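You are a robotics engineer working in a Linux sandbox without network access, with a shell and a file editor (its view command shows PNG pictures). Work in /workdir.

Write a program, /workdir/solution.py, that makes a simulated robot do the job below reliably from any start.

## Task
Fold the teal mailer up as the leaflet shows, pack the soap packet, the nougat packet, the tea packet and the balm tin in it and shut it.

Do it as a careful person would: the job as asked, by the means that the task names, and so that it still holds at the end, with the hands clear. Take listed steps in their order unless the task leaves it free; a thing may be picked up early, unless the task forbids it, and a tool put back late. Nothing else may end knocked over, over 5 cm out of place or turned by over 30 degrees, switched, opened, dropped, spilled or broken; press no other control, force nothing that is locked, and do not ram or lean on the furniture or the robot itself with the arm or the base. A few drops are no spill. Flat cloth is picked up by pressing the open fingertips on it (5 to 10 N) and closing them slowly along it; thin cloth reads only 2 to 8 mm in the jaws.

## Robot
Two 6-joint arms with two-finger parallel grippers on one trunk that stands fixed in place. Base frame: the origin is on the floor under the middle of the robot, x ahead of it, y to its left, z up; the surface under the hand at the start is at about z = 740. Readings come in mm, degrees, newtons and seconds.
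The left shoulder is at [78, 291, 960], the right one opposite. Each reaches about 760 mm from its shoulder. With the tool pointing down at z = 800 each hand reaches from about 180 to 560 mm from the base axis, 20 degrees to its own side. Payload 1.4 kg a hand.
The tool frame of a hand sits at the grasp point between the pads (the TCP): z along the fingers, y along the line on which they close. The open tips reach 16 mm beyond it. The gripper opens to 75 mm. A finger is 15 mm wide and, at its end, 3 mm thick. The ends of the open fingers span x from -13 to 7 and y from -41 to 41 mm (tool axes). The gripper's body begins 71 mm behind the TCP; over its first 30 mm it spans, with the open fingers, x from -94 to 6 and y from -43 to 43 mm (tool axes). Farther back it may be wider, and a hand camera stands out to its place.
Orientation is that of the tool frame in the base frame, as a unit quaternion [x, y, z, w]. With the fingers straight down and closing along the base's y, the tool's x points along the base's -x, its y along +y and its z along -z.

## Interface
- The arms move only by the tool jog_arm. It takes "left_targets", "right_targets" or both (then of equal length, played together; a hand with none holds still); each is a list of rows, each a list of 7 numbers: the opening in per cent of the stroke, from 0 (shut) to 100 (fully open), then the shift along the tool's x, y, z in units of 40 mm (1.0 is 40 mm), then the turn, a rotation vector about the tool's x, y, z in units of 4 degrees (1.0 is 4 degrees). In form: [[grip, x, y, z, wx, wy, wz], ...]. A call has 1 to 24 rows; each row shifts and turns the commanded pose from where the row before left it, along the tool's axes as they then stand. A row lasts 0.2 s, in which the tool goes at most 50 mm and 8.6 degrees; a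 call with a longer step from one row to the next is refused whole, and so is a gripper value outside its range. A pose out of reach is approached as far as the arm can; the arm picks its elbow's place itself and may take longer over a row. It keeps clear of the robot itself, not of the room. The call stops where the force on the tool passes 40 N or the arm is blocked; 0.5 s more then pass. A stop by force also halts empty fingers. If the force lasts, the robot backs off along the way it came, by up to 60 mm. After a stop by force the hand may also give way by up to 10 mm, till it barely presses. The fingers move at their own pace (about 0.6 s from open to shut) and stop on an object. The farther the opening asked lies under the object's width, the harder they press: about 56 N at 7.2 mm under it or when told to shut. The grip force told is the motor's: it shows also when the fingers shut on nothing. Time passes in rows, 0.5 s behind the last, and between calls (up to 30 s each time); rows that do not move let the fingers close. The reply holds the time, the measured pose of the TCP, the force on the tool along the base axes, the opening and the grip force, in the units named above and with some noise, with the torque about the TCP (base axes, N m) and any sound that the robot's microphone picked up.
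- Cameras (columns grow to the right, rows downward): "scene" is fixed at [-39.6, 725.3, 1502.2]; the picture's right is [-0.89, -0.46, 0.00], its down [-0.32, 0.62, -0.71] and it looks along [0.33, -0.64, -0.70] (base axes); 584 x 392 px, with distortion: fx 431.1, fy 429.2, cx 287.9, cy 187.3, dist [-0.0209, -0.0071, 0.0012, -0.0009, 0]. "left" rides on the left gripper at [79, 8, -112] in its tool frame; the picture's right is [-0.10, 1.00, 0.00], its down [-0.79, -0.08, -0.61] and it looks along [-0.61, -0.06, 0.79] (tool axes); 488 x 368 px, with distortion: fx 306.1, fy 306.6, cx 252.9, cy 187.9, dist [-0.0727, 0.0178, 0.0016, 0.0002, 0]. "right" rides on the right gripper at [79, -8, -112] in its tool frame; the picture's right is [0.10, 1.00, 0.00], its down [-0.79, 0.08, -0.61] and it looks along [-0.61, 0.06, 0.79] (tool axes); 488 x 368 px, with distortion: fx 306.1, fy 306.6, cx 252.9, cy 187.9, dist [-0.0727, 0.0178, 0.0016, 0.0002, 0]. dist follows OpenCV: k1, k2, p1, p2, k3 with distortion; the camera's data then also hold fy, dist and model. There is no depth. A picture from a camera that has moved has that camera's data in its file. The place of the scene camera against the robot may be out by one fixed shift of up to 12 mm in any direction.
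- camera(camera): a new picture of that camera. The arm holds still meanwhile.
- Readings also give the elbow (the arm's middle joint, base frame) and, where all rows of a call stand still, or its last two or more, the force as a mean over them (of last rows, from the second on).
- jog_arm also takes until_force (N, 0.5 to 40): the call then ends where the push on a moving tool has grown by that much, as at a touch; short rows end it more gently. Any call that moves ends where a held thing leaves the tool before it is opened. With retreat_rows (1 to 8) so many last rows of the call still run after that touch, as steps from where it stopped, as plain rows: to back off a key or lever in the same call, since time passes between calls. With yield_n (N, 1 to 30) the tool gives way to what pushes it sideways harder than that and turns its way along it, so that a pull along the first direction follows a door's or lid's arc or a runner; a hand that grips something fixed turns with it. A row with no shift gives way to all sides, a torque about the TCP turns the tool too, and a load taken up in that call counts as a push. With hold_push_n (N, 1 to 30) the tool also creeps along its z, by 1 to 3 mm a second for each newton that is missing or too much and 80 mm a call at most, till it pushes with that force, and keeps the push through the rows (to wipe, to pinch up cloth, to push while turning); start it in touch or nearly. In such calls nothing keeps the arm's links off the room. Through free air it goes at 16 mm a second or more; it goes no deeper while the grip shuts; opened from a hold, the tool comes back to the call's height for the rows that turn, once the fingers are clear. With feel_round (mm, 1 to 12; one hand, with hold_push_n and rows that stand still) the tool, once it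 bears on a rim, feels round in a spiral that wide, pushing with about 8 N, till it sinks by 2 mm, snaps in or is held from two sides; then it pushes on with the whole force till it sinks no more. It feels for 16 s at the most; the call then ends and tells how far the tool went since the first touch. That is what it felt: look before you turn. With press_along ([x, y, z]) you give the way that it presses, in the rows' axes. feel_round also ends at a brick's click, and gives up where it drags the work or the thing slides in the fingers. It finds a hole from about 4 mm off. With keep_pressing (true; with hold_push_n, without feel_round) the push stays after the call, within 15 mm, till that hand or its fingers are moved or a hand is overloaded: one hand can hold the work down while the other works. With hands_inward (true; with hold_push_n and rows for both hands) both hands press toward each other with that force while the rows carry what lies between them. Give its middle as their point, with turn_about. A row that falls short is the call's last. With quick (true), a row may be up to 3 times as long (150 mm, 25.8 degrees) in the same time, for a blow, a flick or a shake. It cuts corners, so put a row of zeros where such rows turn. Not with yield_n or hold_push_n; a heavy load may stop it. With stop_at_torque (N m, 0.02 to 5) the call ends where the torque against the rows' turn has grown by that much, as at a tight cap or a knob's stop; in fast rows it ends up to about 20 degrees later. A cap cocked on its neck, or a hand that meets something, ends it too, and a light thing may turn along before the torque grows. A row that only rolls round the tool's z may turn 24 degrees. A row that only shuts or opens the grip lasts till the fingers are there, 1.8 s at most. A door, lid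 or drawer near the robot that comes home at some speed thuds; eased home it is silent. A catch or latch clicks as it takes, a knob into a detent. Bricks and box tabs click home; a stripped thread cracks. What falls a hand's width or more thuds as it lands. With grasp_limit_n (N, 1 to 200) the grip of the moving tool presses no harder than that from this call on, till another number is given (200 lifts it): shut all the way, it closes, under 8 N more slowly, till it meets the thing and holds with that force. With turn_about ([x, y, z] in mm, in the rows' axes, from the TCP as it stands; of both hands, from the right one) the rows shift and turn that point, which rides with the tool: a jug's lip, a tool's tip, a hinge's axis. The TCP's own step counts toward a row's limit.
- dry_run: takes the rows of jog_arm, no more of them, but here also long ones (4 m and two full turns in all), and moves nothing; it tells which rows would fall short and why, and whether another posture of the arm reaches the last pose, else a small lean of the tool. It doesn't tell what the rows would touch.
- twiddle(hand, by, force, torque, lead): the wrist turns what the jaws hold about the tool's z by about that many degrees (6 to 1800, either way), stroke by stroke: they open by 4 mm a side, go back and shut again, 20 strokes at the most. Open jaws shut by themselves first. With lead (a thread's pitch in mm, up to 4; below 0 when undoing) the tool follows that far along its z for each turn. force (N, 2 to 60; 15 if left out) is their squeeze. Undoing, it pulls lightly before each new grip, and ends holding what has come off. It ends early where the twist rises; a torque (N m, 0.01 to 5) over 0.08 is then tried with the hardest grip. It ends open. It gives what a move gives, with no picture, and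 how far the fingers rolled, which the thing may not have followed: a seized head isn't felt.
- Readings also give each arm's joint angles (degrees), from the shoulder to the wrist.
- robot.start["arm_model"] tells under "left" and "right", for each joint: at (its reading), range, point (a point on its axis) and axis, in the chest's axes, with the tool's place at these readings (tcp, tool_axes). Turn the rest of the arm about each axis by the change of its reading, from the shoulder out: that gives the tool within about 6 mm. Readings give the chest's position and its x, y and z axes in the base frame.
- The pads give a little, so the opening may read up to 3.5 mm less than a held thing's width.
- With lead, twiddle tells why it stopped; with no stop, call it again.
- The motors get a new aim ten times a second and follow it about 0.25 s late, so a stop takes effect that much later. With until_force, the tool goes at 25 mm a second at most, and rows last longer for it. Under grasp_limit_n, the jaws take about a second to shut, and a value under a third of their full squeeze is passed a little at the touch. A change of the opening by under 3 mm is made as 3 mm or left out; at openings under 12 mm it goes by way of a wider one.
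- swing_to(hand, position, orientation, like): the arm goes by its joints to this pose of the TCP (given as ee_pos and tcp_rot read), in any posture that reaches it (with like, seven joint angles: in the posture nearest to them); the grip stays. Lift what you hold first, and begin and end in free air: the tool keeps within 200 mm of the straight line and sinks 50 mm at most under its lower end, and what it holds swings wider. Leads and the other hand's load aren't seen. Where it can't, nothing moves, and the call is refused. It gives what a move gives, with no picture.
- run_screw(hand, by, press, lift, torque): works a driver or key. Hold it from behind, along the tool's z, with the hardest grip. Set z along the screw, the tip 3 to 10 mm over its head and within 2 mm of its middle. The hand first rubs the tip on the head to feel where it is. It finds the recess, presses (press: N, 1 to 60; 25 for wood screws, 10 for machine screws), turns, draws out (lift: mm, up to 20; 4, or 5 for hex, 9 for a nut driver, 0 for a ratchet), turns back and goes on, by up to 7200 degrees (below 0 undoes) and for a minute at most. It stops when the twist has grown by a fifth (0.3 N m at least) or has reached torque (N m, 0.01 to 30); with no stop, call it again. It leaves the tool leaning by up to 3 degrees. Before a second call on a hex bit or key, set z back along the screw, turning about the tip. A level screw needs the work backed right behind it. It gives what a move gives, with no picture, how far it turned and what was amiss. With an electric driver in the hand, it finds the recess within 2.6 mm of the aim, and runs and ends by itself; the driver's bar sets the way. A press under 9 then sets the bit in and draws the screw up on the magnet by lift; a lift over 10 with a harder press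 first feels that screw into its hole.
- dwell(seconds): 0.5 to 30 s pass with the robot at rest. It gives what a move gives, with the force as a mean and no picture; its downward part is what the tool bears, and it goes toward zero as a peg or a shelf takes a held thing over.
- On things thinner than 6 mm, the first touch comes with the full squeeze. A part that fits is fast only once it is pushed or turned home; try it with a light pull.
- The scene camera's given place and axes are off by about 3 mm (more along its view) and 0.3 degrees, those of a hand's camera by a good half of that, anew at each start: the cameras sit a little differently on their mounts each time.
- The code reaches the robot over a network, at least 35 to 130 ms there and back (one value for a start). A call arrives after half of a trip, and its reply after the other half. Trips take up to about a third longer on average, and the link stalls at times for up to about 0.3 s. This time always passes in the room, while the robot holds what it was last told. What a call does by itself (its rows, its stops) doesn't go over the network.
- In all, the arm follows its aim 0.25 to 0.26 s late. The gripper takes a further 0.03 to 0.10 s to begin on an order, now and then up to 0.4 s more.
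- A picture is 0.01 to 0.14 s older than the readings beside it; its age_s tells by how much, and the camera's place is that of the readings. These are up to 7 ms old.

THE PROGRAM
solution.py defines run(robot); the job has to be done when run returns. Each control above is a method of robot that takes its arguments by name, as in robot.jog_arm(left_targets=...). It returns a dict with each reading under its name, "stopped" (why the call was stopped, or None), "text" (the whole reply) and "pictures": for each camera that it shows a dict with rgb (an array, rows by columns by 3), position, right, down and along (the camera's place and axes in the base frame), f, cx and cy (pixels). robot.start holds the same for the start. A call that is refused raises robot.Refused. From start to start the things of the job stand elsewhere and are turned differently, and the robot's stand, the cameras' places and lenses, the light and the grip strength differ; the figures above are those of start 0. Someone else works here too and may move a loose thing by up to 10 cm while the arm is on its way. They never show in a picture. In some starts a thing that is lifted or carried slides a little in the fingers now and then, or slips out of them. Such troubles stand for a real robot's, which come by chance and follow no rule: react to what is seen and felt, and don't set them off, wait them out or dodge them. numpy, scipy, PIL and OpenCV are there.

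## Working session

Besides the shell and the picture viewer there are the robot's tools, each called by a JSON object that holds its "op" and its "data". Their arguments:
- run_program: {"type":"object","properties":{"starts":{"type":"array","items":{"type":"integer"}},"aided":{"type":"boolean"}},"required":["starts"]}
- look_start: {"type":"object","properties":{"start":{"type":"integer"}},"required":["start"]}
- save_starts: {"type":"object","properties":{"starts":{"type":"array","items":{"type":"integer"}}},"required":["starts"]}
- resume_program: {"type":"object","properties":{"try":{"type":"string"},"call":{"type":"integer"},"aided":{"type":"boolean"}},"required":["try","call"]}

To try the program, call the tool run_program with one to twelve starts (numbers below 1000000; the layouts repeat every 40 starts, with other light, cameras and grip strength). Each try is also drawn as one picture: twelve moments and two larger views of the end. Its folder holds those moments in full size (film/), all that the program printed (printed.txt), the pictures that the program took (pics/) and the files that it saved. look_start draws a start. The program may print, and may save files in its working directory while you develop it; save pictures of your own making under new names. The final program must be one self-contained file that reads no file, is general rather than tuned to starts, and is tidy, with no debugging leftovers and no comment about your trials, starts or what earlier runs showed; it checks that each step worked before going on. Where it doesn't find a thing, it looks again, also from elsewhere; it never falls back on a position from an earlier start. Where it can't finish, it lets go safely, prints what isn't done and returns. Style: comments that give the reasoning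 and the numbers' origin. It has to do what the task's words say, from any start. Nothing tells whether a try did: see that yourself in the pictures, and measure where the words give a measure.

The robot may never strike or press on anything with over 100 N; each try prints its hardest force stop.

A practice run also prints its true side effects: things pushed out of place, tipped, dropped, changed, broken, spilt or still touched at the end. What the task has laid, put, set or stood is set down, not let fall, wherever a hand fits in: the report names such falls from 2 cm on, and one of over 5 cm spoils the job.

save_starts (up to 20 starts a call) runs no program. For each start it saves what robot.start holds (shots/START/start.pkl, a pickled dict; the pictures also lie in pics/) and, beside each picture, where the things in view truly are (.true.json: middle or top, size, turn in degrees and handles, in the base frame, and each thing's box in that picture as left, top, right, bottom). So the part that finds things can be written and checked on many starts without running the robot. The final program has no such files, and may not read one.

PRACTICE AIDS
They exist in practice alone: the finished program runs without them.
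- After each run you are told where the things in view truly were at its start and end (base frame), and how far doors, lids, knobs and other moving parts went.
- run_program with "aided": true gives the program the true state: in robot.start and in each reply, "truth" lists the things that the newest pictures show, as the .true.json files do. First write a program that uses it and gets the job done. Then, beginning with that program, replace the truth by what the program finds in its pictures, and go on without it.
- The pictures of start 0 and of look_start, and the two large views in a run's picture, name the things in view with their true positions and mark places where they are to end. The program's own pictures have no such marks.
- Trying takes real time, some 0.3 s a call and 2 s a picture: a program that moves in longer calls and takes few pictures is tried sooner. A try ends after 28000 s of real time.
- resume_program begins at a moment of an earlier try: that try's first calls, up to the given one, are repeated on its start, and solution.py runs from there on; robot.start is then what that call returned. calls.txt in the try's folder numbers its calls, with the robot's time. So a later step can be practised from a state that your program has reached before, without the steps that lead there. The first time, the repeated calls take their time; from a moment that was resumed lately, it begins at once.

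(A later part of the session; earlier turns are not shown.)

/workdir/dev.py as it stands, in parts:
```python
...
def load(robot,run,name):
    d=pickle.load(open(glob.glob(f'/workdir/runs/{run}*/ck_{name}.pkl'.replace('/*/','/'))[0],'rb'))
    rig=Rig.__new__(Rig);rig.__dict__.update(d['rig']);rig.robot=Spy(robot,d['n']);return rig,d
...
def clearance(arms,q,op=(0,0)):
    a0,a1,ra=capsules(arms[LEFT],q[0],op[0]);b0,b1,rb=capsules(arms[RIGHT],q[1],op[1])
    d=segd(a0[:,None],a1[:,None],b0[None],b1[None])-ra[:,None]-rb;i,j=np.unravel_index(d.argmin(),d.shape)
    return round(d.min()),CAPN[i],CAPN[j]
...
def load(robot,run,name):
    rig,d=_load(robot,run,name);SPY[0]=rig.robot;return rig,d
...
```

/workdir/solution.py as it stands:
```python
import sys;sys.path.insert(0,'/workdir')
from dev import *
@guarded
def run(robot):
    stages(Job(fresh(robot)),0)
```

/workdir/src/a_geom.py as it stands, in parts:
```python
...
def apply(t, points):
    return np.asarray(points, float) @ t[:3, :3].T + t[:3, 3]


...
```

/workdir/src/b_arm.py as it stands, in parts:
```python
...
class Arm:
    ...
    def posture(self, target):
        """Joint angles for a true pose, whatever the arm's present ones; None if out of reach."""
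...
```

```bash
cd /workdir && awk '/== ck 8/{f=1} f' runs/129_start190/log.txt | cut -c1-190 | head -150; cat src/g_walls.py
```

```text
== ck 8 at call 485 t=756
pin [-7.9 -8.6 -4. ] [ 1.1 -1.  25.7] | #489 
    [234.  14.   0.  54.] [237. -11.  15.] 0.0 | #491 
    [206.   5.   0.  54.] [209.  -9.   7.] 0.0 | #492 
    [ 82.9 102.4   0.   54. ] [ 89.  -9. 101.] 0.0 | #494 B=74 rfe=86 rbe=86 ro=79 rt=8 ri=39
    [190.  70.   0.  54.] [191. -10.  69.] 0.0 | #495 rfe=80 rbe=73 ro=37 rt=1 ri=24
SEE [451.   5.] -92.1 err 1 -2 -0.3 rbe~91 ro~36 0.91 | #508 
pin [14.2 -5.3  2.3] [ 0.5  0.3 18.3] | #512 
    [234.  14.   0.  54.] [-235.  -11.   15.] 0.0 | #514 
    [203.7   5.    0.   54. ] [-206.   -9.    6.] 0.0 | #515 
    [ 83.3 100.2   0.   54. ] [-88.  -8. 101.] 0.0 | #517 B=73 lfe=86 lbe=85 lo=78 lt=8 li=37
    [190.  70.   0.  54.] [-190.   -9.   71.] 0.0 | #518 lfe=77 lbe=71 lo=37 lt=1 li=23
SEE [451.   8.] -92.1 err 0 1 -0.3 lo~38 rt~10 0.89 | #531 
== ck 9 at call 531 t=840
pin [14.5 -5.   2.2] [-2.2 -2.5 18.1] | #534 
rails [-90.   -1.   53.7] | #537 F=79 lfe=73 lo=19 li=21
   #538 stopped: stopped in row 3 (left hand): the held thing left the tool; the commanded pose is now the measured one
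square [-94.6  -0.5  45.9] | #541 F=92 B=84 lfe=65 rfe=88 lbe=64 lo=0 lt=-0 ro=31 x=453 y=3
eased [-94.7   0.4  46.9] | #542 F=92 B=82 lo=3
clamped 2.8 [146.2  -9.1  38.9] | #548 lfe=64 lbe=63 rbe=78 ro=43 rt=7 ri=0
turned 4.8 [114.   -4.2  57.3] | #550 lfe=60 rfe=90 lbe=61 rbe=88 lo=1 ro=82 rt=47 x=455 y=1 yaw=-90
off | #553 ro=46 rt=27 ri=13
    [175.  33.  36.  54.] [175.  -7.  36.] 35.5 | #555 rfe=88 rbe=80
   #572 stopped: stopped in row 1 (right hand): the held thing left the tool; the commanded pose is now the measured one
   #576 stopped: stopped in row 2 (right hand): the held thing left the tool; the commanded pose is now the measured one
   #583 stopped: stopped in row 1 (right hand): the held thing left the tool; the commanded pose is now the measured one
   #587 stopped: stopped in row 1 (right hand): the held thing left the tool; the commanded pose is now the measured one
down [109.9  -6.   18.2] | #590 lfe=74 rfe=90 lbe=76 rbe=90 lo=4 ro=90 rt=58 ri=112 x=451 y=4 yaw=-87
   #591 stopped: stopped in row 3 (left hand): the force on the tool passed its limit at 103 N (the readings are from after the stop); the commanded pose is now the measured one
pinched 0 8.2 [83.7 -0.8 25.2] | #593 lfe=81 lbe=71 li=15 rt=60 ri=120 x=464 y=19 yaw=-93 tilt=2
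    [101.5  30.   13.    0. ] [100. -11.  26.] 12.0 | #594 F=91 lfe=77 rt=58 x=457 y=9
again 8.5 | #595 lbe=70 lo=2 rt=60 x=454 y=4
slid [ 98.3 -13.4  15.3] 8.5 | #597 tilt=0
    [101.5  30.   13.    0. ] [103. -11.  26.] 11.2 | #599 lo=4 rt=58 tilt=3
again 8.5 | #600 lbe=67 lo=2 rt=60
slid [102.  -15.8  10. ] 9.5 | #602 lbe=65 x=451 y=2 tilt=0
    [101.5  30.   13.    0. ] [103. -12.  25.] 11.2 | #604 F=89 lo=5 rt=58 x=453 y=4 tilt=3
again 8.5 | #605 lo=1 rt=60 y=2
slid [102.8 -17.4   9.6] 9.5 | #607 lbe=62 rt=61 x=450 tilt=0
    [101.5  30.   13.    0. ] [104. -11.  25.] 12.0 | #609 lo=6 lt=-2 rt=58 x=454 y=4 tilt=4
again 8.5 | #610 lo=1 rt=60 x=452 y=2
slid [102.  -17.1   9.3] 9.5 | #612 x=449 tilt=0
    [101.5  30.   13.    0. ] [104. -11.  24.] 13.0 | #614 F=87 lo=6 rt=58 ri=118 x=453 tilt=3
again 8.5 | #615 lbe=60 lo=0 rt=61
slid [101.7 -17.8   8.3] 9.5 | #617 lo=2 x=448 tilt=0
    [101.5  30.   13.    0. ] [103. -12.  24.] 11.5 | #619 F=86 lo=6 rt=58 ri=119 x=452 y=4 tilt=4
again 8.5 | #620 lo=-0 rt=60 y=2
slid [102.5 -17.1   7.9] 9.5 | #622 lbe=57 lo=2 x=448 tilt=0
    [101.5  30.   13.    0. ] [105. -12.  23.] 11.5 | #624 lbe=59 lo=6 rt=58 x=451 tilt=4
again 8.5 | #625 lo=0 rt=60
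slid [102.9 -17.    7.5] 9.8 | #627 lbe=57 lo=2 x=448 tilt=0
off | #630 F=85 lo=16 ro=89 rt=50 ri=106 y=-7 yaw=-91 tilt=16
seat [77.4  1.6 60.8] | #633 rfe=80 rbe=82 lo=2 ro=49 rt=34 ri=84 x=442 y=-12 yaw=-94 tilt=0
SEE [444. -12.] -94.2 err 2 0 -0.1 rbe~95 ro~44 rt~101 ri~6 0.93 | #648 rbe=80 ri=72
pin [12.  -3.8  2.4] [-0.8  1.4 16.8] | #651 F=83 lo=10
rails [-85.7  -5.1  51.3] | #654 lfe=75
square [-87.5  -6.2  47.6] | #655 F=92 B=84 lfe=73 rfe=88 lo=0 li=17
eased [-86.8  -6.   47.4] | #656 B=83 lo=2
    [175.  33.  36.  54.] [175.  -8.  34.] 36.0 | #660 
down [100.9  -9.2  17.7] | #670 F=92 rfe=90 rbe=90 ro=90 rt=51 ri=108
pinched 0 8.2 [97.4 -7.7 16.2] | #671 lo=4 rt=58 ri=122
    [101.5  30.   13.    0. ] [102.  -9.  26.] 13.5 | #672 ri=118 tilt=3
again 8.5 | #673 lfe=71 rt=59 ri=120
slid [ 96.4 -12.   11.6] 9.2 | #675 rt=61 ri=119 x=440 tilt=0
    [101.5  30.   13.    0. ] [102. -10.  23.] 13.0 | #677 rt=57 tilt=3
again 8.5 | #678 rt=59
slid [ 98.  -11.9  10.7] 9.2 | #680 yaw=-96 tilt=0
    [101.5  30.   13.    0. ] [100. -12.  24.] 10.5 | #682 tilt=3
again 8.8 | #683 
slid [ 97.5 -13.4   9.4] 9.8 | #685 lt=-0 x=438 tilt=0
    [101.5  30.   13.    0. ] [102. -10.  24.] 12.8 | #687 lfe=69 rt=57 tilt=3
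again 8.8 | #688 rt=60
slid [ 98.4 -12.4  10.3] 9.5 | #690 tilt=0
    [101.5  30.   13.    0. ] [102. -12.  23.] 11.5 | #692 rt=58 tilt=3
again 8.8 | #693 rt=60
slid [ 98.8 -13.    9.4] 9.5 | #695 tilt=0
    [101.5  30.   13.    0. ] [103. -12.  22.] 14.0 | #697 rt=57 tilt=3
again 8.8 | #698 rt=60
slid [ 99.2 -13.2   8. ] 9.5 | #700 x=436 y=-14 tilt=0
    [101.5  30.   13.    0. ] [103. -10.  22.] 10.8 | #702 lfe=67 rt=58 ri=120 tilt=3
again 8.8 | #703 rt=60
slid [ 99.3 -12.6   8.3] 9.5 | #705 ri=119 tilt=0
off | #708 rbe=88 ro=83 rt=42 ri=86 tilt=3
seat [74.9  2.1 60.5] | #711 rfe=88 rbe=95 ro=62 rt=33 rw=-3 tilt=0
SEE [437. -16.] -96.8 err 2 -1 0.1 lfe~78 rbe~95 ro~50 rt~59 0.93 | #726 rfe=82 rbe=82 ro=51 ri=72 rw=-2
dragged [ 42.  -56.3  39.2] | #734 F=89 B=81 rfe=85 rbe=79 ro=48 rt=35 x=441 y=1 yaw=-90
SEE [440.  -2.] -90.0 err -1 -3 -0.0 T~23 lfe~78 rt~70 0.93 | #747 rfe=81 lo=10
pin [10.4 -2.8  2.5] [ 0.2  0.  18.2] | #750 F=84
rails [-86.2  -5.6  50.2] | #753 lfe=66
square [-86.7  -6.2  46.9] | #754 F=92 lfe=63 rfe=88 lo=1
eased [-87.2  -5.4  47.1] | #755 F=92 lo=2
    [175.  33.  36.  54.] [176.  -8.  33.] 36.0 | #759 
down [98.8 -6.5 19. ] | #769 rbe=90 ro=90 rt=52 ri=109
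pinched 0 8.2 [94.8 -5.5 17.2] | #770 rfe=90 rt=57 ri=122
    [101.5  30.   13.    0. ] [99. -6. 25.] 13.5 | #771 lfe=62 rt=56 ri=119 x=439 tilt=2
again 8.5 | #772 rt=58 ri=121 y=-1
slid [95.6 -9.5 11.9] 9.2 | #774 rt=61 ri=119 tilt=0
    [101.5  30.   13.    0. ] [100.  -9.  23.] 13.5 | #776 rt=57 tilt=3
again 8.5 | #777 rt=59
slid [ 95.9 -10.6   8.4] 9.5 | #779 x=437 yaw=-92 tilt=0
    [101.5  30.   13.    0. ] [101. -10.  22.] 14.0 | #781 lfe=60 rt=57 tilt=3
again 9.0 | #782 rt=60
slid [ 96.8 -12.9   7.8] 9.5 | #784 x=435 tilt=0
    [101.5  30.   13.    0. ] [102. -11.  21.] 14.0 | #786 rt=58 tilt=3
again 9.0 | #787 rt=60
slid [ 97.1 -12.7   7.6] 9.5 | #789 tilt=0
    [101.5  30.   13.    0. ] [101. -11.  21.] 12.5 | #791 rt=58 tilt=3
again 9.0 | #792 rt=60
slid [ 97.5 -13.8   7.1] 9.8 | #794 y=-3 tilt=0
    [101.5  30.   13.    0. ] [102. -12.  20.] 12.8 | #796 lfe=58 rt=58 tilt=3
again 9.0 | #797 rt=60
slid [ 97.9 -13.3   7. ] 10.0 | #799 tilt=0
    [101.5  30.   13.    0. ] [102. -12.  20.] 12.5 | #801 rt=58 tilt=3
again 9.0 | #802 rt=60
slid [ 97.9 -13.    6.5] 9.8 | #804 x=433 tilt=0
off | #807 rbe=88 ro=82 rt=40 ri=83 tilt=3
seat [76.5  4.5 62.4] | #810 lfe=56 rfe=88 rbe=93 ro=59 rt=34 tilt=0
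SEE [432.  -5.] -93.2 err -1 -2 -0.2 T~21 lfe~78 ro~50 rt~54 0.92 | #825 lfe=62 rfe=82 ro=51 ri=73
dragged [ 41.8 -56.1  38.9] | #833 F=89 rfe=86 rbe=78 ro=48 rt=35 x=441 y=3 yaw=-90
SEE [443.   2.] -89.5 err 2 -1 0.5 lfe~78 rt~99 ri~4 0.93 | #846 rfe=81
pin [12.3 -1.9  2.2] [-0.6  0.1 18.6] | #849 F=84
rails [-85.5  -4.8  50.6] | #852 lo=10
square [-86.8  -6.8  46.4] | #853 F=92 B=82 lfe=58 rfe=88 lo=1 ro=46
eased [-87.3  -6.1  47.3] | #854 F=91 B=81 lo=3
    [175.  33.  36.  54.] [177.  -7.  33.] 36.0 | #858 tilt=2
down [99.4 -7.6 18. ] | #868 lfe=56 rbe=89 ro=89 rt=52 ri=109 tilt=0
pinched 0 8.2 [96.1 -6.4 16.3] | #869 rfe=90 rt=57 ri=122
    [101.5  30.   13.    0. ] [100.  -6.  25.] 11.0 | #870 lbe=54 tilt=2
again 8.5 | #871 
slid [96.8 -9.  15.6] 8.5 | #873 rt=60 ri=120 tilt=0
    [101.5  30.   13.    0. ] [100.  -8.  25.] 12.5 | #875 lfe=55 rt=57 tilt=2
again 8.5 | #876 rt=59
slid [97.  -9.4 12. ] 9.2 | #878 rt=61 x=439 tilt=0
    [101.5  30.   13.    0. ] [102.  -6.  24.] 13.0 | #880 rt=57 ri=118 tilt=2
again 8.5 | #881 rt=59 ri=120
slid [97.1 -8.1 10.9] 9.2 | #883 rt=61 tilt=0
    [101.5  30.   13.    0. ] [101.  -6.  23.] 13.0 | #885 rt=57 ri=118 tilt=2
again 8.5 | #886 rt=60 ri=120
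slid [97.7 -8.8 10.5] 9.5 | #888 x=437 y=1 yaw=-92 tilt=0
    [101.5  30.   13.    0. ] [102.  -8.  22.] 11.5 | #890 rt=58 tilt=3
again 8.8 | #891 rt=60
slid [98.4 -9.8  9.4] 9.5 | #893 tilt=0
    [101.5  30.   13.    0. ] [102.  -9.  19.] 13.0 | #895 lfe=53 rt=58 ri=118 tilt=2
again 8.8 | #896 rt=60 ri=120
slid [ 98.6 -11.3   7.7] 9.8 | #898 tilt=0
    [101.5  30.   13.    0. ] [103.  -9.  21.] 12.8 | #900 rt=57 tilt=3
again 8.8 | #901 rt=59
slid [ 99.  -11.5   8.4] 9.8 | #903 rt=61 x=435 tilt=0
off | #906 rbe=88 ro=82 rt=40 ri=84 tilt=3
seat [74.5  4.1 61.5] | #909 lfe=51 rfe=88 rbe=99 ro=61 rt=33 tilt=0
# ----------------------------------------------------------------- the tray

BESIDE_LID = (115, 45, 232), hand_down(180, 35, 180)    # above the corner of the standing lid
# The measured angles to which the long walls spring back after being drawn upright, and after
# a push on an ear. The card keeps to them within 1.5 degrees, which is finer than a picture tells.
RAISED, LEANING = {"front": 83.0, "back": 81.0}, {"front": 76.0, "back": 72.0}


def rolled_hand(roll, pitch=0.0, toward=180.0):
    """Jaws along the box's x and the gripper's back to the lid; the fingertips are pitched toward
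    the lid, which keeps the body off it, and then swung by `roll` toward the middle of the box."""
    return rz(toward - 180) @ ry(roll) @ hand_down(90, pitch, 90)


class Builder(Folder):
    """The steps done with the front wall toward the robot. Each hand works on its own side;
    figures are given for the right one and mirrored for the left."""

    def take_lid(self, hand):
        """Grip the standing lid by its top and draw it upright, wherever it leaned before."""
        rig, rot = self.rig, hand_down(180, 45, 180)
        grasp = self.own(hand, apply(panel_poses(self.angles)["lid"], (35, 216, 0)), rot)
        rig.travel({hand: self.own(hand, *BESIDE_LID)}, {hand: STROKE})
        rig.move(hand, grasp @ pose((0, 0, -60)), grasp, pace=15)
        rig.grip(hand, 0)
        note('gripped', rig.gap(hand))
        if rig.gap(hand) < 1:
            raise Trouble("the jaws missed the lid")
        rig.move(hand, self.own(hand, (35, 58, 160), rot), pace=12)
        self.rests["back"] = RAISED["back"]
        note('upright')

    def leave_lid(self, hand):
        """Open and back away along the fingers, as the lid springs back."""
        rig = self.rig
        rig.grip(hand, STROKE)
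        rig.move(hand, rig.aim[hand] @ pose((0, 0, -60)), self.own(hand, *BESIDE_LID), pace=20)
        note('put')

    def carry(self, hand, goal, lift=35.0):
        """Lift the blank by its standing lid and set it down at `goal`."""
        rig, start = self.rig, self.box
        self.take_lid(hand)
        grasp = inv(start) @ rig.aim[hand]
        # It is turned before it goes forward, so that its side wall swings clear of the leaflet.
        way = [pose(blend(start, goal, moved)[:3, 3] + UP * lift, blend(start, goal, turned)[:3, :3]) @ grasp
               for moved, turned in ((0, 0), (0, 0.33), (0.35, 0.67), (1, 1))]
        rig.move(hand, *way, pace=12, spin=4)
        rig.settle(hand, way[-1])
        self.box = goal
        note('carried')
        rig.move(hand, shifted(rig.aim[hand], UP * -lift), pace=8)
        self.leave_lid(hand)

    def stand_by(self, hand, rot, opening):
        """Turn the hand where it can't touch the standing lid."""
        self.rig.travel({hand: self.own(hand, (200, -70, 150), rot)}, {hand: opening})

    def pin(self, hand, point=(0, 1), gap=44.0, pitch=42.0, tilt=0.0, heading=178.0):
        """Press the floor down from the side. Two spread fingertips also keep it from turning."""
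        rot, (x, y) = rx(tilt) @ hand_down(heading, pitch, heading), point
        self.stand_by(hand, rot, gap)
        self.rig.move(hand, self.own(hand, (x + 60, -12, 100), rot), self.own(hand, (x + 10, y / 2, 50), rot))
        self.press(hand, self.own(hand, (x, y, CARD + 5), rot), 28)
        note('pin', self.tip(hand), self.rig.force(hand))

    def pin_upright(self, hand):
        """Press the floor down from above, clear of a raised side wall."""
        rot = rolled_hand(10, 30)
        self.stand_by(hand, rot, 0)
        self.rig.move(hand, self.own(hand, (10, -30, 125), rot), self.own(hand, (10, -5, 45), rot))
        self.press(hand, self.own(hand, (10, 0, CARD + 4), rot), 18)
        note('pin', self.tip(hand), self.rig.force(hand))

    def unpin(self, hand):
        """Come out of the tray from a pin, over the side wall."""
        rig = self.rig
        rig.play({hand: [rig.aim[hand]] * 2})
        legs = (10, -5, 50), (40, -15, 95), (170, -50, 120)
        rig.move(hand, *(shifted(rig.aim[hand], self.way(hand, by)) for by in legs), pace=30)

    def front_wall(self, hand, bend=140.0):
        """Get a fingertip under the prised front wall, beside its thumb notch, and bend it far over."""
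        rig, x, gap = self.rig, 18, 30
        front = Crease(x, -56.4, 90, 58.2)

        def mark(point, lean):
            return self.own(hand, point, rx(lean) @ hand_down(180, 42, 180), gap / 2)

        scoop = [mark((x, -126, 50), 30), mark((x, -124, 18), 33), mark((x, -122, 10), 35), mark((x, -103, 10), 35)]
        sweep = [(mark(front.arc(47, a), 40), self.way(hand, front.normal(a))) for a in np.linspace(24, bend, 15)]
        self.pin(other(hand), (22, 20), 0, 47, 10, 180)
        rig.travel({hand: scoop[0]}, {hand: gap})
        rig.move(hand, scoop[1], pace=20)
        rig.move(hand, *scoop[2:], pace=5)
        note('under', self.tip(hand, -rig.arms[hand].side * gap / 2))
        push, _ = rig.drive(hand, sweep, 1.5, 10, -rig.arms[hand].side * gap / 2)
        note("held")
        rig.robot.dwell(seconds=8)
        rig.back_off(hand, [p for p, _ in sweep[-3:-9:-2]] + [mark((x + 20, -95, 90), 30)], push)
        self.unpin(other(hand))
        note('off')

    def ear(self, hand, end, bend=140.0):
        """Swing the ear of the back (end = 1) or front wall (-1) into the box, and tell whether it went.
        It is pushed low at first, or its wall would lean in and the ear would jam on the card below."""
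        rig = self.rig

        def mark(radius, angle, behind):
            x = radius * cosd(angle) + behind * sind(angle)
            y = behind * cosd(angle) - radius * sind(angle)
            toward = np.interp(angle, (0, 90, 140), (154, 152, 142) if end > 0 else (160, 155, 155))
            return self.own(hand, (95 + x, end * (57 + y), np.interp(angle, (30, 100), (20, 32))),
                            rolled_hand(52, 0, toward))

        start = [mark(75, 0, 28 if end > 0 else 45), mark(39, 0, 33 if end > 0 else 30)]
        sweep = [(mark(39, a, np.interp(a, (100, 140), (9, 5))), self.way(hand, (-sind(a), -end * cosd(a), 0)))
                 for a in np.linspace(0, bend, 11)]
        rig.travel({hand: shifted(start[0], UP * 50)}, {hand: 0})
        rig.move(hand, *start, pace=20)
        push, share = rig.drive(hand, sweep, 0.5, 5)
        note("held", round(share, 2))
        rig.robot.dwell(seconds=4)
        back = [sweep[max(round(share * len(sweep)) - i, 0)][0] for i in (3, 5)]
        rig.back_off(hand, back + [shifted(back[-1], self.way(hand, (60, 0, 50)))], push)
        wall = "back" if end > 0 else "front"
        self.rests[wall] = LEANING[wall]
        note('off')
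        return share > 0.8

    def prise_side(self, hand):
        side = 1 if hand == RIGHT else -1
        return self.prise(hand, [Crease(163 * side, 3, 90 + 90 * side, 54)], (25, 18, 32))

    def square(self, hand):
        """Lay the fingers' slanted backs on the tops of two ears and draw them together. That holds the mailer
        down, and the long walls at 82 to 91 degrees: at less an ear is in the way of a side wall's top, at more
        a wall's corner. The fingers stick where they land, so they close by as much as the walls' tops lean out."""
        rig, rot = self.rig, rx(-0.5) @ hand_down(3, 41, 183)
        front, back = (58 * cosd(self.rests[wall]) for wall in ("front", "back"))
        # The more the walls lean, the farther to the front the hand stays, as the lid could topple the back wall.
        gap, shut, middle = 74, 76 - front - back, (back - front) / 2 - (back + front) / 6
        self.stand_by(hand, rot, gap)
        rig.move(hand, self.own(hand, (80, -5, 125), rot))
        y = middle
        for _ in range(3):
            self.press(hand, self.own(hand, (80, y, 64), rot), 20)
            note('rails', self.tip(hand))
            # The soft arm may skid sideways as it bears down, and the two walls sway along.
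            skid = self.tip(hand)[1] - middle
            if abs(skid) < 5:
                break
            self.rise(hand, 15)
            y -= 0.7 * skid
        else:
            raise Trouble("the fingers won't stay on the ears")
        rows = [self.own(hand, p, rot) for p in np.linspace((80, y, 64), (80, y - middle - 3.5, 58), 8)]
        rig.play({hand: rows}, {hand: np.linspace(gap, shut, 8)}, {hand: [-22 * UP]})
        note('square', self.tip(hand))
        rig.play({hand: rows[-1:] * 2}, {hand: shut + 3.3}, {hand: [-22 * UP]})
        note('eased', self.tip(hand))
        self.rests.update(RAISED)

    def free_outer(self, hand):
        """Bend both ears far in: once the long walls stand, ears that gape hold the outer wall down."""
        rig, rot = self.rig, hand_down(178, 36, 178)
        self.stand_by(hand, rot, 62)
        rig.move(hand, self.own(hand, (150, 0, 115), rot), self.own(hand, (148, 0, 46), rot), pace=20)
        rig.move(hand, self.own(hand, (126, 0, 41), rot), pace=6)
        rig.play({hand: [rig.aim[hand]] * 3}, {hand: [52, 43, 34]})
        inside = self.own(hand, (48, 0, 33), rot)
        rig.move(hand, self.own(hand, (105, 0, 36), rot), inside, pace=6)
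        rig.settle(hand, inside, most=10)
        note('ears in', self.tip(hand))
        rig.play({hand: [rig.aim[hand]] * 16}, {hand: [42, 50, 58, 66]})
        note('spread', self.tip(hand))
        rig.move(hand, self.own(hand, (55, 0, 80), rot), self.own(hand, (100, -20, 140), rot), pace=10)
        note('off')

    def side_pose(self, hand, x, z, gap, roll):
        """The hand astride a side wall, with its outer fingertip at x, z."""
        return self.own(hand, (x, -10, z), rolled_hand(roll, 32), -gap / 2)

    def side_path(self, hand, keys, pace):
        """Go through side poses, each given as x, z, opening and roll."""
        keys = np.array(keys, float)
        rows = [keys[0]]
        for a, b in zip(keys, keys[1:]):
            count = int(np.ceil(np.abs(b - a).max() / pace))
            rows += [a + (b - a) * (i + 1) / count for i in range(count)]
        self.rig.play({hand: [self.side_pose(hand, *row) for row in rows]}, {hand: [row[2] for row in rows]})
        note('   ', keys[-1], self.tip(hand, self.rig.arms[hand].side * self.rig.gap(hand) / 2).round(), self.rig.gap(hand))

    def outer_wall(self, hand):
        """Get under the prised inner wall, and stand the outer wall up by it. The steeper the inner wall
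        is, and the more often it has slipped off the finger, the farther in that has to go."""
        radius = 104 - min(0.6 * max(self.angles[hand + " inner"] - 20, 0) + 5 * self.misses, 18)
        self.rig.travel({hand: self.side_pose(hand, 236, 60, 0, 54)}, {hand: 0})
        self.side_path(hand, [(236, 60, 0, 54), (234, 14, 0, 54)], 15)
        self.side_path(hand, [(234, 14, 0, 54), (230, 5, 0, 54), (102 + radius, 5, 0, 54)], 5)
        # Along this arc the flap doesn't slide on the finger, and the lowest crease has the most leverage.
        arc = [(101 + radius * cosd(a), radius * sind(a), 0, 54) for a in np.linspace(3, 100, 10)]
        self.side_path(hand, arc, 8)
        self.side_path(hand, arc[:-5:-1] + [(190, 70, 0, 54)], 15)

    def crease_top(self, hand, outer=33.0, short=4.5):
        """The wall's top is a strip 7 mm wide between two creases, and a push would bend only the prised
        one. So the jaws clamp that one flat and turn about the other."""
        rig = self.rig
        axis = np.array([98.3 + 58 * cosd(outer), -10, CARD / 2 + 58 * sind(outer)])

        def mark(angle):
            return self.own(hand, axis + short * ry(-outer - angle)[:, 0], rolled_hand(90 - outer - angle, 32))

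        start = shifted(mark(18), self.way(hand, 70 * ry(-outer - 15)[:, 0]))
        rig.travel({hand: start}, {hand: 68})
        rig.play({hand: rig.steps(start, [mark(18)], 12)}, {hand: [68, 68, 68, 62, 56, 50]})
        rig.settle(hand, mark(18), most=10)
        lead = rig.aim[hand][:3, 3] - mark(18)[:3, 3]
        rig.play({hand: [rig.aim[hand]] * 7}, {hand: 0}, grasp_limit_n=30)
        note('clamped', rig.gap(hand), self.tip(hand))
        if rig.gap(hand) < CARD / 2:
            raise Trouble("the jaws missed a side wall")
        rig.move(hand, *(shifted(mark(a), lead) for a in np.linspace(18, 97, 18)), spin=5)
        rig.robot.dwell(seconds=25)
        note('turned', rig.gap(hand), self.tip(hand))
        rig.move(hand, *(mark(a) for a in np.linspace(97, 58, 8)))
        rig.grip(hand, 30, grasp_limit_n=200)
        rig.move(hand, shifted(mark(64), self.way(hand, 70 * ry(-outer - 64)[:, 0])), pace=20)
        note('off')

    def inner_wall(self, hand):
        """Roll the inner wall over the ears and pinch it against the outer wall."""
        rig = self.rig
        rig.travel({hand: self.side_pose(hand, 215, 95, 36, 40)}, {hand: 36})
        self.side_path(hand, [(215, 95, 36, 40), (200, 36, 36, 54), (175, 33, 36, 54)], 15)
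        # The upper finger pushes, on a path that would slide it toward the wall's free edge:
        # its friction then straightens the inner crease and leaves the bend to the other.
        keys = [(156, 39, 36, 54), (134, 48, 36, 52), (115, 52, 36, 45), (102, 54, 36, 30), (102, 49, 36, 15),
                (102, 40, 33, 5), (101, 28, 29, 0), (101, 17, 27, 0)]
        rig.track(hand, [(self.side_pose(hand, *key), key[2]) for key in keys])
        note('down', self.tip(hand, rig.arms[hand].side * rig.gap(hand) / 2))
        # The tabs jam on the floor unless the inner finger lifts them, which a small roll does.
        for roll in (0, 4, 8):
            rig.play({hand: [self.side_pose(hand, 100, 16, 10, roll)] * (3 if roll else 6)}, {hand: 0})
            note('pinched', roll, rig.gap(hand), self.tip(hand))
            if rig.gap(hand) < 12.5:    # both walls with an ear between them are 10 mm thick
                break

    def draw_tabs(self, hand):
        """A light pinch sliding down the wall draws the tabs into their slots. True if they click."""
        rig, clicks = self.rig, self.rig.clicks
        self.side_path(hand, [(101.5, 16, 13, 0), (101.5, 30, 13, 0)], 5)
        rig.play({hand: [self.side_pose(hand, 100, 30, 10, -1)] * 4}, {hand: 0})
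        note('again', rig.gap(hand))
        rig.play({hand: [rig.aim[hand]] * 3}, grasp_limit_n=4)
        rows = [self.side_pose(hand, 100, z, 10, roll) for z, roll in zip(np.linspace(29, 11, 12), (0, -2, -2, 0) * 3)]
        rig.play({hand: rows}, pushes={hand: [(0, 0, -f) for f in (2, 4, 6)]})
        note('slid', self.tip(hand), rig.gap(hand))
        rig.play({hand: [self.side_pose(hand, 100, 14, 10, 0)] * 2}, grasp_limit_n=200)
        return rig.clicks > clicks

    def leave_wall(self, hand):
        """Open slowly, so that a wall that isn't locked doesn't snap back, and go up."""
        self.rig.play({hand: [self.rig.aim[hand]] * 4}, {hand: [13, 16, 22, 30]})
        self.rise(hand, 60)
        note('off')

    def seat(self, hand):
        """Press a side wall's top with the fingers' backs: its tabs click home, and the box is held."""
        rig, rot = self.rig, hand_down(3, 41, 183)
        self.stand_by(hand, rot, 45)
        rig.move(hand, self.own(hand, (130, 0, 90), rot), self.own(hand, (75, 0, 85), rot), pace=20)
        self.press(hand, self.own(hand, (75, 0, 66), rot), 16)
        note('seat', self.tip(hand))

    def lift_off(self, hand):
        """Drop the push, rise above the walls and go to the hand's own side."""
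        rig = self.rig
        rot, (x, y, _) = self.box[:3, :3].T @ rig.aim[hand][:3, :3], apply(inv(self.box) @ rig.aim[hand], (0, 0, TIP))
        rig.play({hand: [rig.aim[hand]] * 2})
        rig.move(hand, self.at((x, y - 10, 125), rot), self.at((-200 * rig.arms[hand].side, -70, 150), rot), pace=30)
```

```bash
cd /workdir && cat > T.py <<'EOF'
import glob,re,sys
for f in sorted(glob.glob('runs/*/log.txt')):
    n=int(f.split('/')[1][:3])
    if n<int(sys.argv[1]): continue
    st={};out=[];state=0
    for l in open(f):
        if '|' in l:
            st.update({k:float(v) for k,v in re.findall(r'(\w+)=(-?\d+)',l.split('|')[1])})
            m=re.search(r'\| #(\d+)',l);c=int(m[1]) if m else 0
        w=l.split('|')[0].strip()
        g=lambda *k:' '.join(f'{x}={st.get(x,0):.0f}' for x in k)
        r=lambda w:' '.join(str(round(float(x))) for x in re.findall(r'-?\d+\.\d*',w))
        if w.startswith('eased') and state==0: out+=['E '+r(w),g('F','B','rfe','rbe')];state=1
        elif w.startswith('clamped') and state==1: out+=['C '+r(w)];state=2
        elif w.startswith('turned') and state==2: out+=['T '+r(w),g('ro','rt','ri')];state=3
        elif w.startswith('off') and state==3: out+=[g('rt')];state=4;c0=c
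        elif w.startswith('down') and state==4: out+=['D%d'%(c-c0),g('rt')];state=5;k=0
        elif w.startswith('slid') and state==5: k+=1
        elif w.startswith('seat') and state==5: out+=['n%d'%k,g('ro')];state=6
    if out: print(f.split('/')[1][:3],f.split('start')[1][:-8],'|'.join(out))
EOF
python T.py 100
```

```text
112 17 E -91 -3 42|F=87 B=86 rfe=79 rbe=74|C 3 151 -11 34|T 3 140 -10 41|ro=39 rt=78 ri=14|rt=39|D13|rt=98|n5|ro=89
113 41 E -91 0 45|F=88 B=86 rfe=80 rbe=77|C 2 150 -11 36|T 3 141 -10 43|ro=42 rt=78 ri=12|rt=39|D14|rt=84|n1|ro=90
113 43 E -88 -7 45|F=82 B=88 rfe=77 rbe=78|C 2 151 -10 34|T 3 142 -10 39|ro=31 rt=75 ri=24|rt=38|D20|rt=76|n5|ro=89
113 44 E -91 -4 40|F=88 B=85 rfe=80 rbe=73|C 2 150 -8 36|T 3 141 -9 39|ro=37 rt=78 ri=16|rt=39|D15|rt=97|n1|ro=89
113 49 E -113 26 2|F=84 B=56 rfe=78 rbe=74|C 2 149 -11 36|T 3 141 -8 42|ro=41 rt=78 ri=12|rt=39|D28|rt=22|n5|ro=53
113 50 E -91 -6 43|F=89 B=85 rfe=78 rbe=72|C 2 154 -10 34|T 2 143 -10 40|ro=31 rt=60 ri=38|rt=29|D16|rt=94|n1|ro=89
113 51 E -88 -5 41|F=85 B=87 rfe=81 rbe=79|C 2 150 -11 35|T 2 142 -10 37|ro=33 rt=86 ri=11|rt=43|D13|rt=96|n1|ro=90
113 52 E -91 -4 43|F=86 B=85 rfe=78 rbe=74|C 3 150 -11 36|T 3 141 -10 40|ro=38 rt=82 ri=10|rt=41|D12|rt=97|n1|ro=90
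113 53 E -110 45 10|F=84 B=47 rfe=77 rbe=72|C 2 149 -10 37|T 2 142 -10 37|ro=31 rt=86 ri=12|rt=44|D25|rt=60|n5|ro=19
113 57 E -88 -4 42|F=89 B=83 rfe=82 rbe=76|C 2 150 -10 36|T 3 140 -10 42|ro=41 rt=75 ri=15|rt=38|D12|rt=88|n5|ro=90
117 80 E -98 -1 43|F=91 B=83 rfe=85 rbe=74|C 2 150 -10 36|T 3 140 -10 39|ro=36 rt=84 ri=12|rt=49|D18|rt=88|n5|ro=90
117 81 E -95 0 47|F=90 B=86 rfe=84 rbe=77|C 3 149 -10 36|T 3 140 -11 37|ro=35 rt=84 ri=11|rt=49|D14|rt=98|n1|ro=89
117 82 E -95 -4 44|F=88 B=83 rfe=80 rbe=72|C 3 150 -10 35|T 3 142 -10 37|ro=33 rt=78 ri=20|rt=45|D18|rt=87|n1|ro=90
117 83 E -93 -4 46|F=89 B=83 rfe=82 rbe=74|C 2 149 -7 37|T 3 140 -6 39|ro=35 rt=80 ri=16|rt=46|D14|rt=90|n1|ro=90
117 84 E -96 -3 43|F=86 B=83 rfe=78 rbe=73|C 3 149 -10 36|T 3 140 -10 40|ro=42 rt=83 ri=4|rt=48|D14|rt=99|n1|ro=90
117 85 E -95 -7 42|F=91 B=84 rfe=86 rbe=77|C 2 147 -11 37|T 2 142 -11 39|ro=38 rt=89 ri=3|rt=52|D14|rt=94|n5|ro=90
117 87 E -92 -5 47|F=90 B=85 rfe=84 rbe=75|C 3 150 -10 35|T 3 141 -9 41|ro=39 rt=82 ri=11|rt=48|D15|rt=96|n1|ro=90
117 89 E -95 -2 46|F=89 B=84 rfe=82 rbe=74|C 3 150 -11 35|T 3 141 -12 36|ro=32 rt=84 ri=15|rt=49|D22|rt=92|n1|ro=89
117 90 E -92 -2 45|F=89 B=87 rfe=80 rbe=77|C 2 150 -10 34|T 3 141 -9 39|ro=34 rt=77 ri=20|rt=44|D14|rt=98|n1|ro=89
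117 91 E -94 -6 44|F=83 B=85 rfe=78 rbe=77|C 3 150 -12 35|T 3 141 -11 42|ro=42 rt=79 ri=9|rt=46|D16|rt=90|n1|ro=90
118 86 E -95 -1 46|F=82 B=86 rfe=78 rbe=72|C 3 152 -8 35|T 3 141 -6 41|ro=36 rt=80 ri=15|rt=46|D18|rt=73|n0|ro=57
118 88 E -91 -2 47|F=88 B=86 rfe=79 rbe=72|C 0 151 -7 38
118 92 E -94 -1 47|F=83 B=84 rfe=80 rbe=74|C 2 147 -10 39|T 3 141 -9 42|ro=42 rt=86 ri=3|rt=50|D16|rt=92|n0|ro=60
118 93 E -95 -3 47|F=89 B=83 rfe=81 rbe=72|C 2 151 -9 36|T 3 142 -9 40|ro=32 rt=52 ri=46|rt=28|D18|rt=88|n0|ro=89
118 94 E -95 0 47|F=81 B=87 rfe=80 rbe=80|C 3 146 -8 39|T 3 142 -6 42|ro=42 rt=88 ri=0|rt=52|D14|rt=71|n0|ro=58
118 95 E -97 -1 47|F=82 B=85 rfe=78 rbe=75|C 3 151 -10 37|T 3 141 -9 40|ro=36 rt=84 ri=9|rt=49|D18|rt=80|n0|ro=54
118 96 E -92 -4 47|F=91 B=84 rfe=86 rbe=76|C 3 149 -9 37|T 3 140 -9 39|ro=36 rt=82 ri=13|rt=48|D14|rt=93|n0|ro=89
118 97 E -94 -2 46|F=90 B=85 rfe=83 rbe=75|C 3 150 -12 35|T 3 142 -11 39|ro=36 rt=85 ri=11|rt=50|D14|rt=95|n0|ro=89
119 120 E -97 0 45|F=90 B=81 rfe=86 rbe=75|C 3 148 -10 37|T 3 142 -9 39|ro=40 rt=90 ri=2|rt=53|D15|rt=76|n7|ro=90
119 121 E -94 1 50|F=91 B=83 rfe=88 rbe=75|C 3 147 -10 39|T 3 144 -8 42|ro=40 rt=82 ri=8|rt=47|D28|rt=87|n7|ro=85
119 122 E -96 -2 45|F=90 B=81 rfe=82 rbe=70|C 2 150 -9 36|T 3 141 -10 43|ro=42 rt=80 ri=8|rt=46|D15|rt=75|n7|ro=90
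119 128 E -95 -2 48|F=88 B=84 rfe=80 rbe=71|C 2 152 -11 33|T 2 143 -12 39|ro=30 rt=56 ri=44|rt=31|D22|rt=91|n1|ro=89
119 132 E -95 -2 48|F=89 B=84 rfe=83 rbe=76|C 3 146 -10 37|T 3 143 -9 42|ro=41 rt=82 ri=8|rt=48|D24|rt=91|n7|ro=86
119 133 E -92 -3 47|F=90 B=84 rfe=83 rbe=73|C 3 150 -12 34|T 3 142 -11 37|ro=33 rt=83 ri=15|rt=48|D22|rt=93|n1|ro=89
119 134 E -95 -1 47|F=91 B=83 rfe=86 rbe=75|C 3 146 -10 39|T 3 145 -10 41|ro=39 rt=85 ri=8|rt=49|D18|rt=90|n7|ro=55
119 135 E -94 -1 46|F=88 B=84 rfe=80 rbe=73|C 3 150 -10 35|T 3 142 -9 38|ro=32 rt=74 ri=24|rt=42|D23|rt=94|n1|ro=89
119 136 E -95 -2 46|F=86 B=84 rfe=80 rbe=74|C 3 147 -8 39|T 3 140 -7 42|ro=40 rt=88 ri=1|rt=51|D13|rt=97|n1|ro=90
119 137 E -95 0 47|F=87 B=84 rfe=80 rbe=75|C 2 150 -9 37|T 3 140 -7 40|ro=41 rt=81 ri=8|rt=47|D14|rt=96|n1|ro=90
119 138 E -96 -2 44|F=88 B=85 rfe=80 rbe=76|C 2 150 -9 37|T 3 140 -9 42|ro=43 rt=75 ri=13|rt=43|D14|rt=99|n1|ro=90
119 139 E -96 -2 45|F=86 B=84 rfe=79 rbe=73|C 3 149 -10 36|T 3 143 -10 40|ro=38 rt=88 ri=3|rt=51|D14|rt=96|n1|ro=90
124 20 E -97 -1 47|F=84 B=83 rfe=78 rbe=71|C 3 150 -11 35|T 3 142 -11 36|ro=33 rt=81 ri=18|rt=47|D13|rt=91|n2|ro=90
124 24 E -96 1 48|F=87 B=83 rfe=78 rbe=73|C 3 150 -10 35|T 3 141 -9 40|ro=35 rt=73 ri=23|rt=42|D21|rt=88|n2|ro=89
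124 29 E -94 -3 48|F=86 B=84 rfe=79 rbe=74|C 3 149 -9 36|T 3 141 -8 40|ro=40 rt=82 ri=8|rt=48|D14|rt=97|n2|ro=90
129 189 E -96 -1 47|F=86 B=84 rfe=80 rbe=74|C 3 149 -8 38|T 3 142 -7 41|ro=37 rt=82 ri=11|rt=48|D13|rt=96|n1|ro=90
129 190 E -95 0 47|F=92 B=82 rfe=88 rbe=73|C 3 146 -9 39|T 5 114 -4 57|ro=82 rt=47 ri=0|rt=27|D37|rt=58|n7|ro=49
129 196 E -97 0 46|F=84 B=84 rfe=76 rbe=72|C 3 150 -9 35|T 3 142 -8 38|ro=32 rt=85 ri=13|rt=49|D13|rt=94|n1|ro=89
```

```bash
cd /workdir && sed -n 585,595p runs/129_start190/calls.txt; cat peek.sh; python - <<'EOF'
from dev import *
R=pickle.load(open('runs/129_start190/rows.pkl','rb'))
d=pickle.load(open('runs/129_start190/ck_9.pkl','rb'));B=d['F']['box'];arms=d['rig']['arms']
last={}
for st,n,h,P,names in R:
    last[h]=P[-1]
    if 540<=n<=592:
        q=[arms[k].posture(last[k]) for k in HANDS]
        print(n+1,h[0],len(P),apply(inv(B)@P[-1],(0,0,TIP)).round(),names[:2],clearance(arms,q,(60,30)) if all(x is not None for x in q) else None)
EOF
```

```text
585 946.8 s swing_to
586 947.8 s jog_arm
587 949.4 s jog_arm
588 950.2 s swing_to
589 951.0 s swing_to
590 952.0 s jog_arm
591 953.2 s jog_arm
592 954.0 s swing_to
593 954.8 s swing_to
594 956.2 s jog_arm
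595 957.6 s jog_arm
cat > /workdir/solution.py <<EOT
import sys;sys.path.insert(0,'/workdir')
from dev import *
@guarded
def run(robot):
    s=Spy(robot);T={}
    for c in ('scene','left','right'): s.camera(camera=c);T.update(s.truth)
    for h in HANDS: log(h,[robot.start[h+k] for k in('_ee_pos','_force','_opening')])
    for k,t in T.items():
        if 'mailer ' not in k: log(k,np.round(t['centre']),t['yaw'],t.get('tilt'))
    log({SHORT[k[12:]]:round(t['now']) for k,t in T.items() if k[12:] in SHORT})
EOT
542 l 2 [-80.  -4.  58.] ['square', 'hold_upright'] (40, 'cam', 'wrist')
543 r 2 [10. -0.  7.] ['lift_off', 'hold_upright'] (40, 'cam', 'wrist')
544 r 11 [200. -70. 150.] ['lift_off', 'hold_upright'] (251, 'cam', 'rail')
545 r 6 [197. -10.  89.] ['crease_top', 'lock_side_wall'] (256, 'f-', 'f+')
546 r 6 [150. -10.  37.] ['crease_top', 'lock_side_wall'] (206, 'f-', 'f+')
547 r 2 [149. -11.  35.] ['settle', 'crease_top'] (206, 'f-', 'f+')
548 r 7 [149. -11.  35.] ['crease_top', 'lock_side_wall'] (206, 'f-', 'f+')
549 r 18 [144. -11.  35.] ['crease_top', 'lock_side_wall'] (35, 'cam', 'wrist')
551 r 8 [147. -10.  38.] ['crease_top', 'lock_side_wall'] (149, 'cam', 'wrist')
552 r 1 [147. -10.  38.] ['grip', 'crease_top'] (149, 'cam', 'wrist')
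553 r 4 [138. -10. 107.] ['crease_top', 'lock_side_wall'] (137, 'cam', 'rail')
554 r 9 [201. -10. 107.] ['inner_wall', 'lock_side_wall'] (264, 'f-', 'f+')
555 r 7 [164. -10.  48.] ['side_path', 'inner_wall'] (225, 'f-', 'f+')
556 r 3 [145. -10.  54.] ['track', 'inner_wall'] (206, 'f-', 'f+')
557 r 4 [121. -10.  64.] ['track', 'inner_wall'] (182, 'f-', 'f+')
558 r 3 [ 99. -10.  68.] ['track', 'inner_wall'] (160, 'f-', 'f+')
559 r 4 [ 83. -12.  64.] ['track', 'inner_wall'] (140, 'f-', 'f+')
560 r 1 [ 77. -14.  64.] ['track', 'inner_wall'] (134, 'f+', 'f+')
561 r 1 [ 72. -16.  65.] ['track', 'inner_wall'] (129, 'f+', 'f+')
562 r 1 [ 68. -18.  66.] ['track', 'inner_wall'] (125, 'f+', 'f+')
563 r 4 [ 62. -20.  58.] ['track', 'inner_wall'] (110, 'cam', 'rail')
564 r 2 [ 59. -22.  51.] ['track', 'inner_wall'] (109, 'cam', 'rail')
565 r 1 [ 55. -23.  45.] ['track', 'inner_wall'] (108, 'f+', 'f+')
566 r 1 [ 53. -25.  42.] ['track', 'inner_wall'] (105, 'f+', 'f+')
567 r 3 [ 51. -27.  28.] ['track', 'inner_wall'] (74, 'cam', 'wrist')
568 r 1 [ 50. -29.  21.] ['track', 'inner_wall'] (73, 'cam', 'wrist')
569 r 1 [ 52. -29.  18.] ['track', 'inner_wall'] (74, 'cam', 'wrist')
570 r 1 [ 54. -28.  15.] ['track', 'inner_wall'] (76, 'cam', 'wrist')
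571 r 2 [ 53. -30.   6.] ['track', 'inner_wall'] (60, 'cam', 'wrist')
572 r 1 [ 48. -28.  12.] ['track', 'inner_wall'] (55, 'cam', 'wrist')
576 r 2 [ 44. -21.  19.] ['track', 'inner_wall'] (48, 'cam', 'wrist')
580 r 2 [ 42. -12.  25.] ['track', 'inner_wall'] (44, 'cam', 'wrist')
581 r 2 [43. -5. 19.] ['track', 'inner_wall'] (42, 'cam', 'wrist')
582 r 1 [44.  1. 17.] ['track', 'inner_wall'] (42, 'cam', 'wrist')
583 r 1 [44.  3. 18.] ['track', 'inner_wall'] (43, 'cam', 'wrist')
587 r 1 [45.  5. 19.] ['track', 'inner_wall'] (43, 'cam', 'wrist')
591 r 6 [ 95. -10.  16.] ['inner_wall', 'lock_side_wall'] (97, 'cam', 'wrist')
```

```bash
cd /workdir && sh peek.sh
```

```text
(no output)
```

{"op": "resume_program", "data": {"try": "129_start190", "call": 590, "aided": true}}

```text
start 190: the program ran to its end; ended at 952 s after 3 calls; force stops 0; side effects: welcome mailer left front ear is still touched; welcome mailer left back ear is still touched; welcome mailer right side is still touched; welcome mailer right inner is still touched; picture: runs/130_start190/film.png
truly, at the start (base frame, mm): teal mailer middle [485.0, -80.0, 741.0], turned -117.0 degrees; soap packet middle [414.0, 153.0, 751.0], turned 66.0 degrees; teal mailer inside top [488.0, -82.0, 743.0], turned -117.0 degrees; nougat packet middle [668.0, 181.0, 750.0], turned -177.0 degrees; tea packet middle [608.0, -344.0, 751.0], turned -141.0 degrees; balm tin middle [531.0, -495.0, 751.0], turned 113.0 degrees; teal mailer left front ear middle [463.0, 65.0, 741.0], turned to -0.0 degrees (shut 90.0, open 0.0); teal mailer front wall middle [408.0, -41.0, 741.0], turned to 0.0 degrees (shut 90.0, open 0.0); teal mailer left outer wall middle [542.0, 34.0, 741.0], turned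 to -0.0 degrees (shut 90.0, open 0.0); teal mailer left wall top middle [557.0, 63.0, 741.0], turned to 0.0 degrees (shut 90.0, open 0.0); teal mailer right front ear middle [355.0, -149.0, 741.0], turned to -0.0 degrees (shut 90.0, open 0.0); teal mailer left inner wall middle [571.0, 91.0, 741.0], turned to 0.0 degrees (shut 90.0, open 0.0); teal mailer right outer wall middle [427.0, -194.0, 741.0], turned to -0.0 degrees (shut 90.0, open 0.0); teal mailer left back ear middle [614.0, -11.0, 741.0], turned to 0.0 degrees (shut 90.0, open 0.0); teal mailer back wall middle [561.0, -119.0, 741.0], turned to -0.0 degrees (shut 90.0, open 0.0); teal mailer right wall top middle [412.0, -223.0, 741.0], turned to 0.0 degrees (shut 90.0, open 0.0)
truly, at the end (base frame, mm): teal mailer middle [451.0, 4.0, 742.0], turned -87.0 degrees; balm tin middle [531.0, -495.0, 751.0], turned 113.0 degrees; teal mailer right front ear middle [425.0, -92.0, 769.0], turned to 90.2 degrees (shut 90.0, open 0.0); teal mailer right outer wall middle [456.0, -94.0, 771.0], turned to 90.4 degrees (shut 90.0, open 0.0); teal mailer right inner wall middle [456.0, -83.0, 775.0], turned to 112.3 degrees (shut 90.0, open 0.0); teal mailer left back ear middle [479.0, 106.0, 770.0], turned to 76.5 degrees (shut 90.0, open 0.0); teal mailer right wall top middle [456.0, -91.0, 801.0], turned to 57.4 degrees (shut 90.0, open 0.0); teal mailer left outer wall middle [444.0, 131.0, 744.0], turned to 4.1 degrees (shut 90.0, open 0.0); teal mailer left front ear middle [414.0, 104.0, 769.0], turned to 74.6 degrees (shut 90.0, open 0.0); teal mailer left wall top middle [443.0, 163.0, 746.0], turned to -0.1 degrees (shut 90.0, open 0.0); teal mailer left lid wing middle [507.0, 115.0, 855.0], turned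 to 0.0 degrees (shut 90.0, open 0.0); teal mailer left inner wall middle [441.0, 193.0, 758.0], turned to 19.7 degrees (shut 90.0, open 0.0); teal mailer front wall middle [396.0, 1.0, 770.0], turned to 91.6 degrees (shut 90.0, open 0.0); teal mailer back wall middle [509.0, 7.0, 771.0], turned to 87.6 degrees (shut 90.0, open 0.0); teal mailer right lid wing middle [518.0, -101.0, 855.0], turned to 0.1 degrees (shut 90.0, open 0.0); teal mailer lid middle [513.0, 7.0, 854.0], turned to -0.5 degrees (shut 90.0, open 0.0)
truly, parts that move: teal mailer left front ear turns from 90 (shut) to 0 (open) degrees: -0 at the start, -12.9 to 133.3 on the way, 74.6 at the end; teal mailer front wall turns from 90 (shut) to 0 (open) degrees: 0 at the start, 0 to 141 on the way, 91.6 at the end; teal mailer left outer wall turns from 90 (shut) to 0 (open) degrees: -0 at the start, -0.1 to 78 on the way, 4.1 at the end; teal mailer left wall top turns from 90 (shut) to 0 (open) degrees: 0 at the start, -0.2 to 8.7 on the way, -0.1 at the end; teal mailer right front ear turns from 90 (shut) to 0 (open) degrees: -0 at the start, -12.9 to 137.4 on the way, 90.2 at the end; teal mailer left inner wall turns from 90 (shut) to 0 (open) degrees: 0 at the start, 0 to 50.3 on the way, 19.7 at the end; teal mailer right outer wall turns from 90 (shut) to 0 (open) degrees: -0 at the start, -0.1 to 90.6 on the way, 90.4 at the end; teal mailer left back ear turns from 90 (shut) to 0 (open) degrees: 0 at the start, -17.6 to 123.6 on the way, 76.5 at the end
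```

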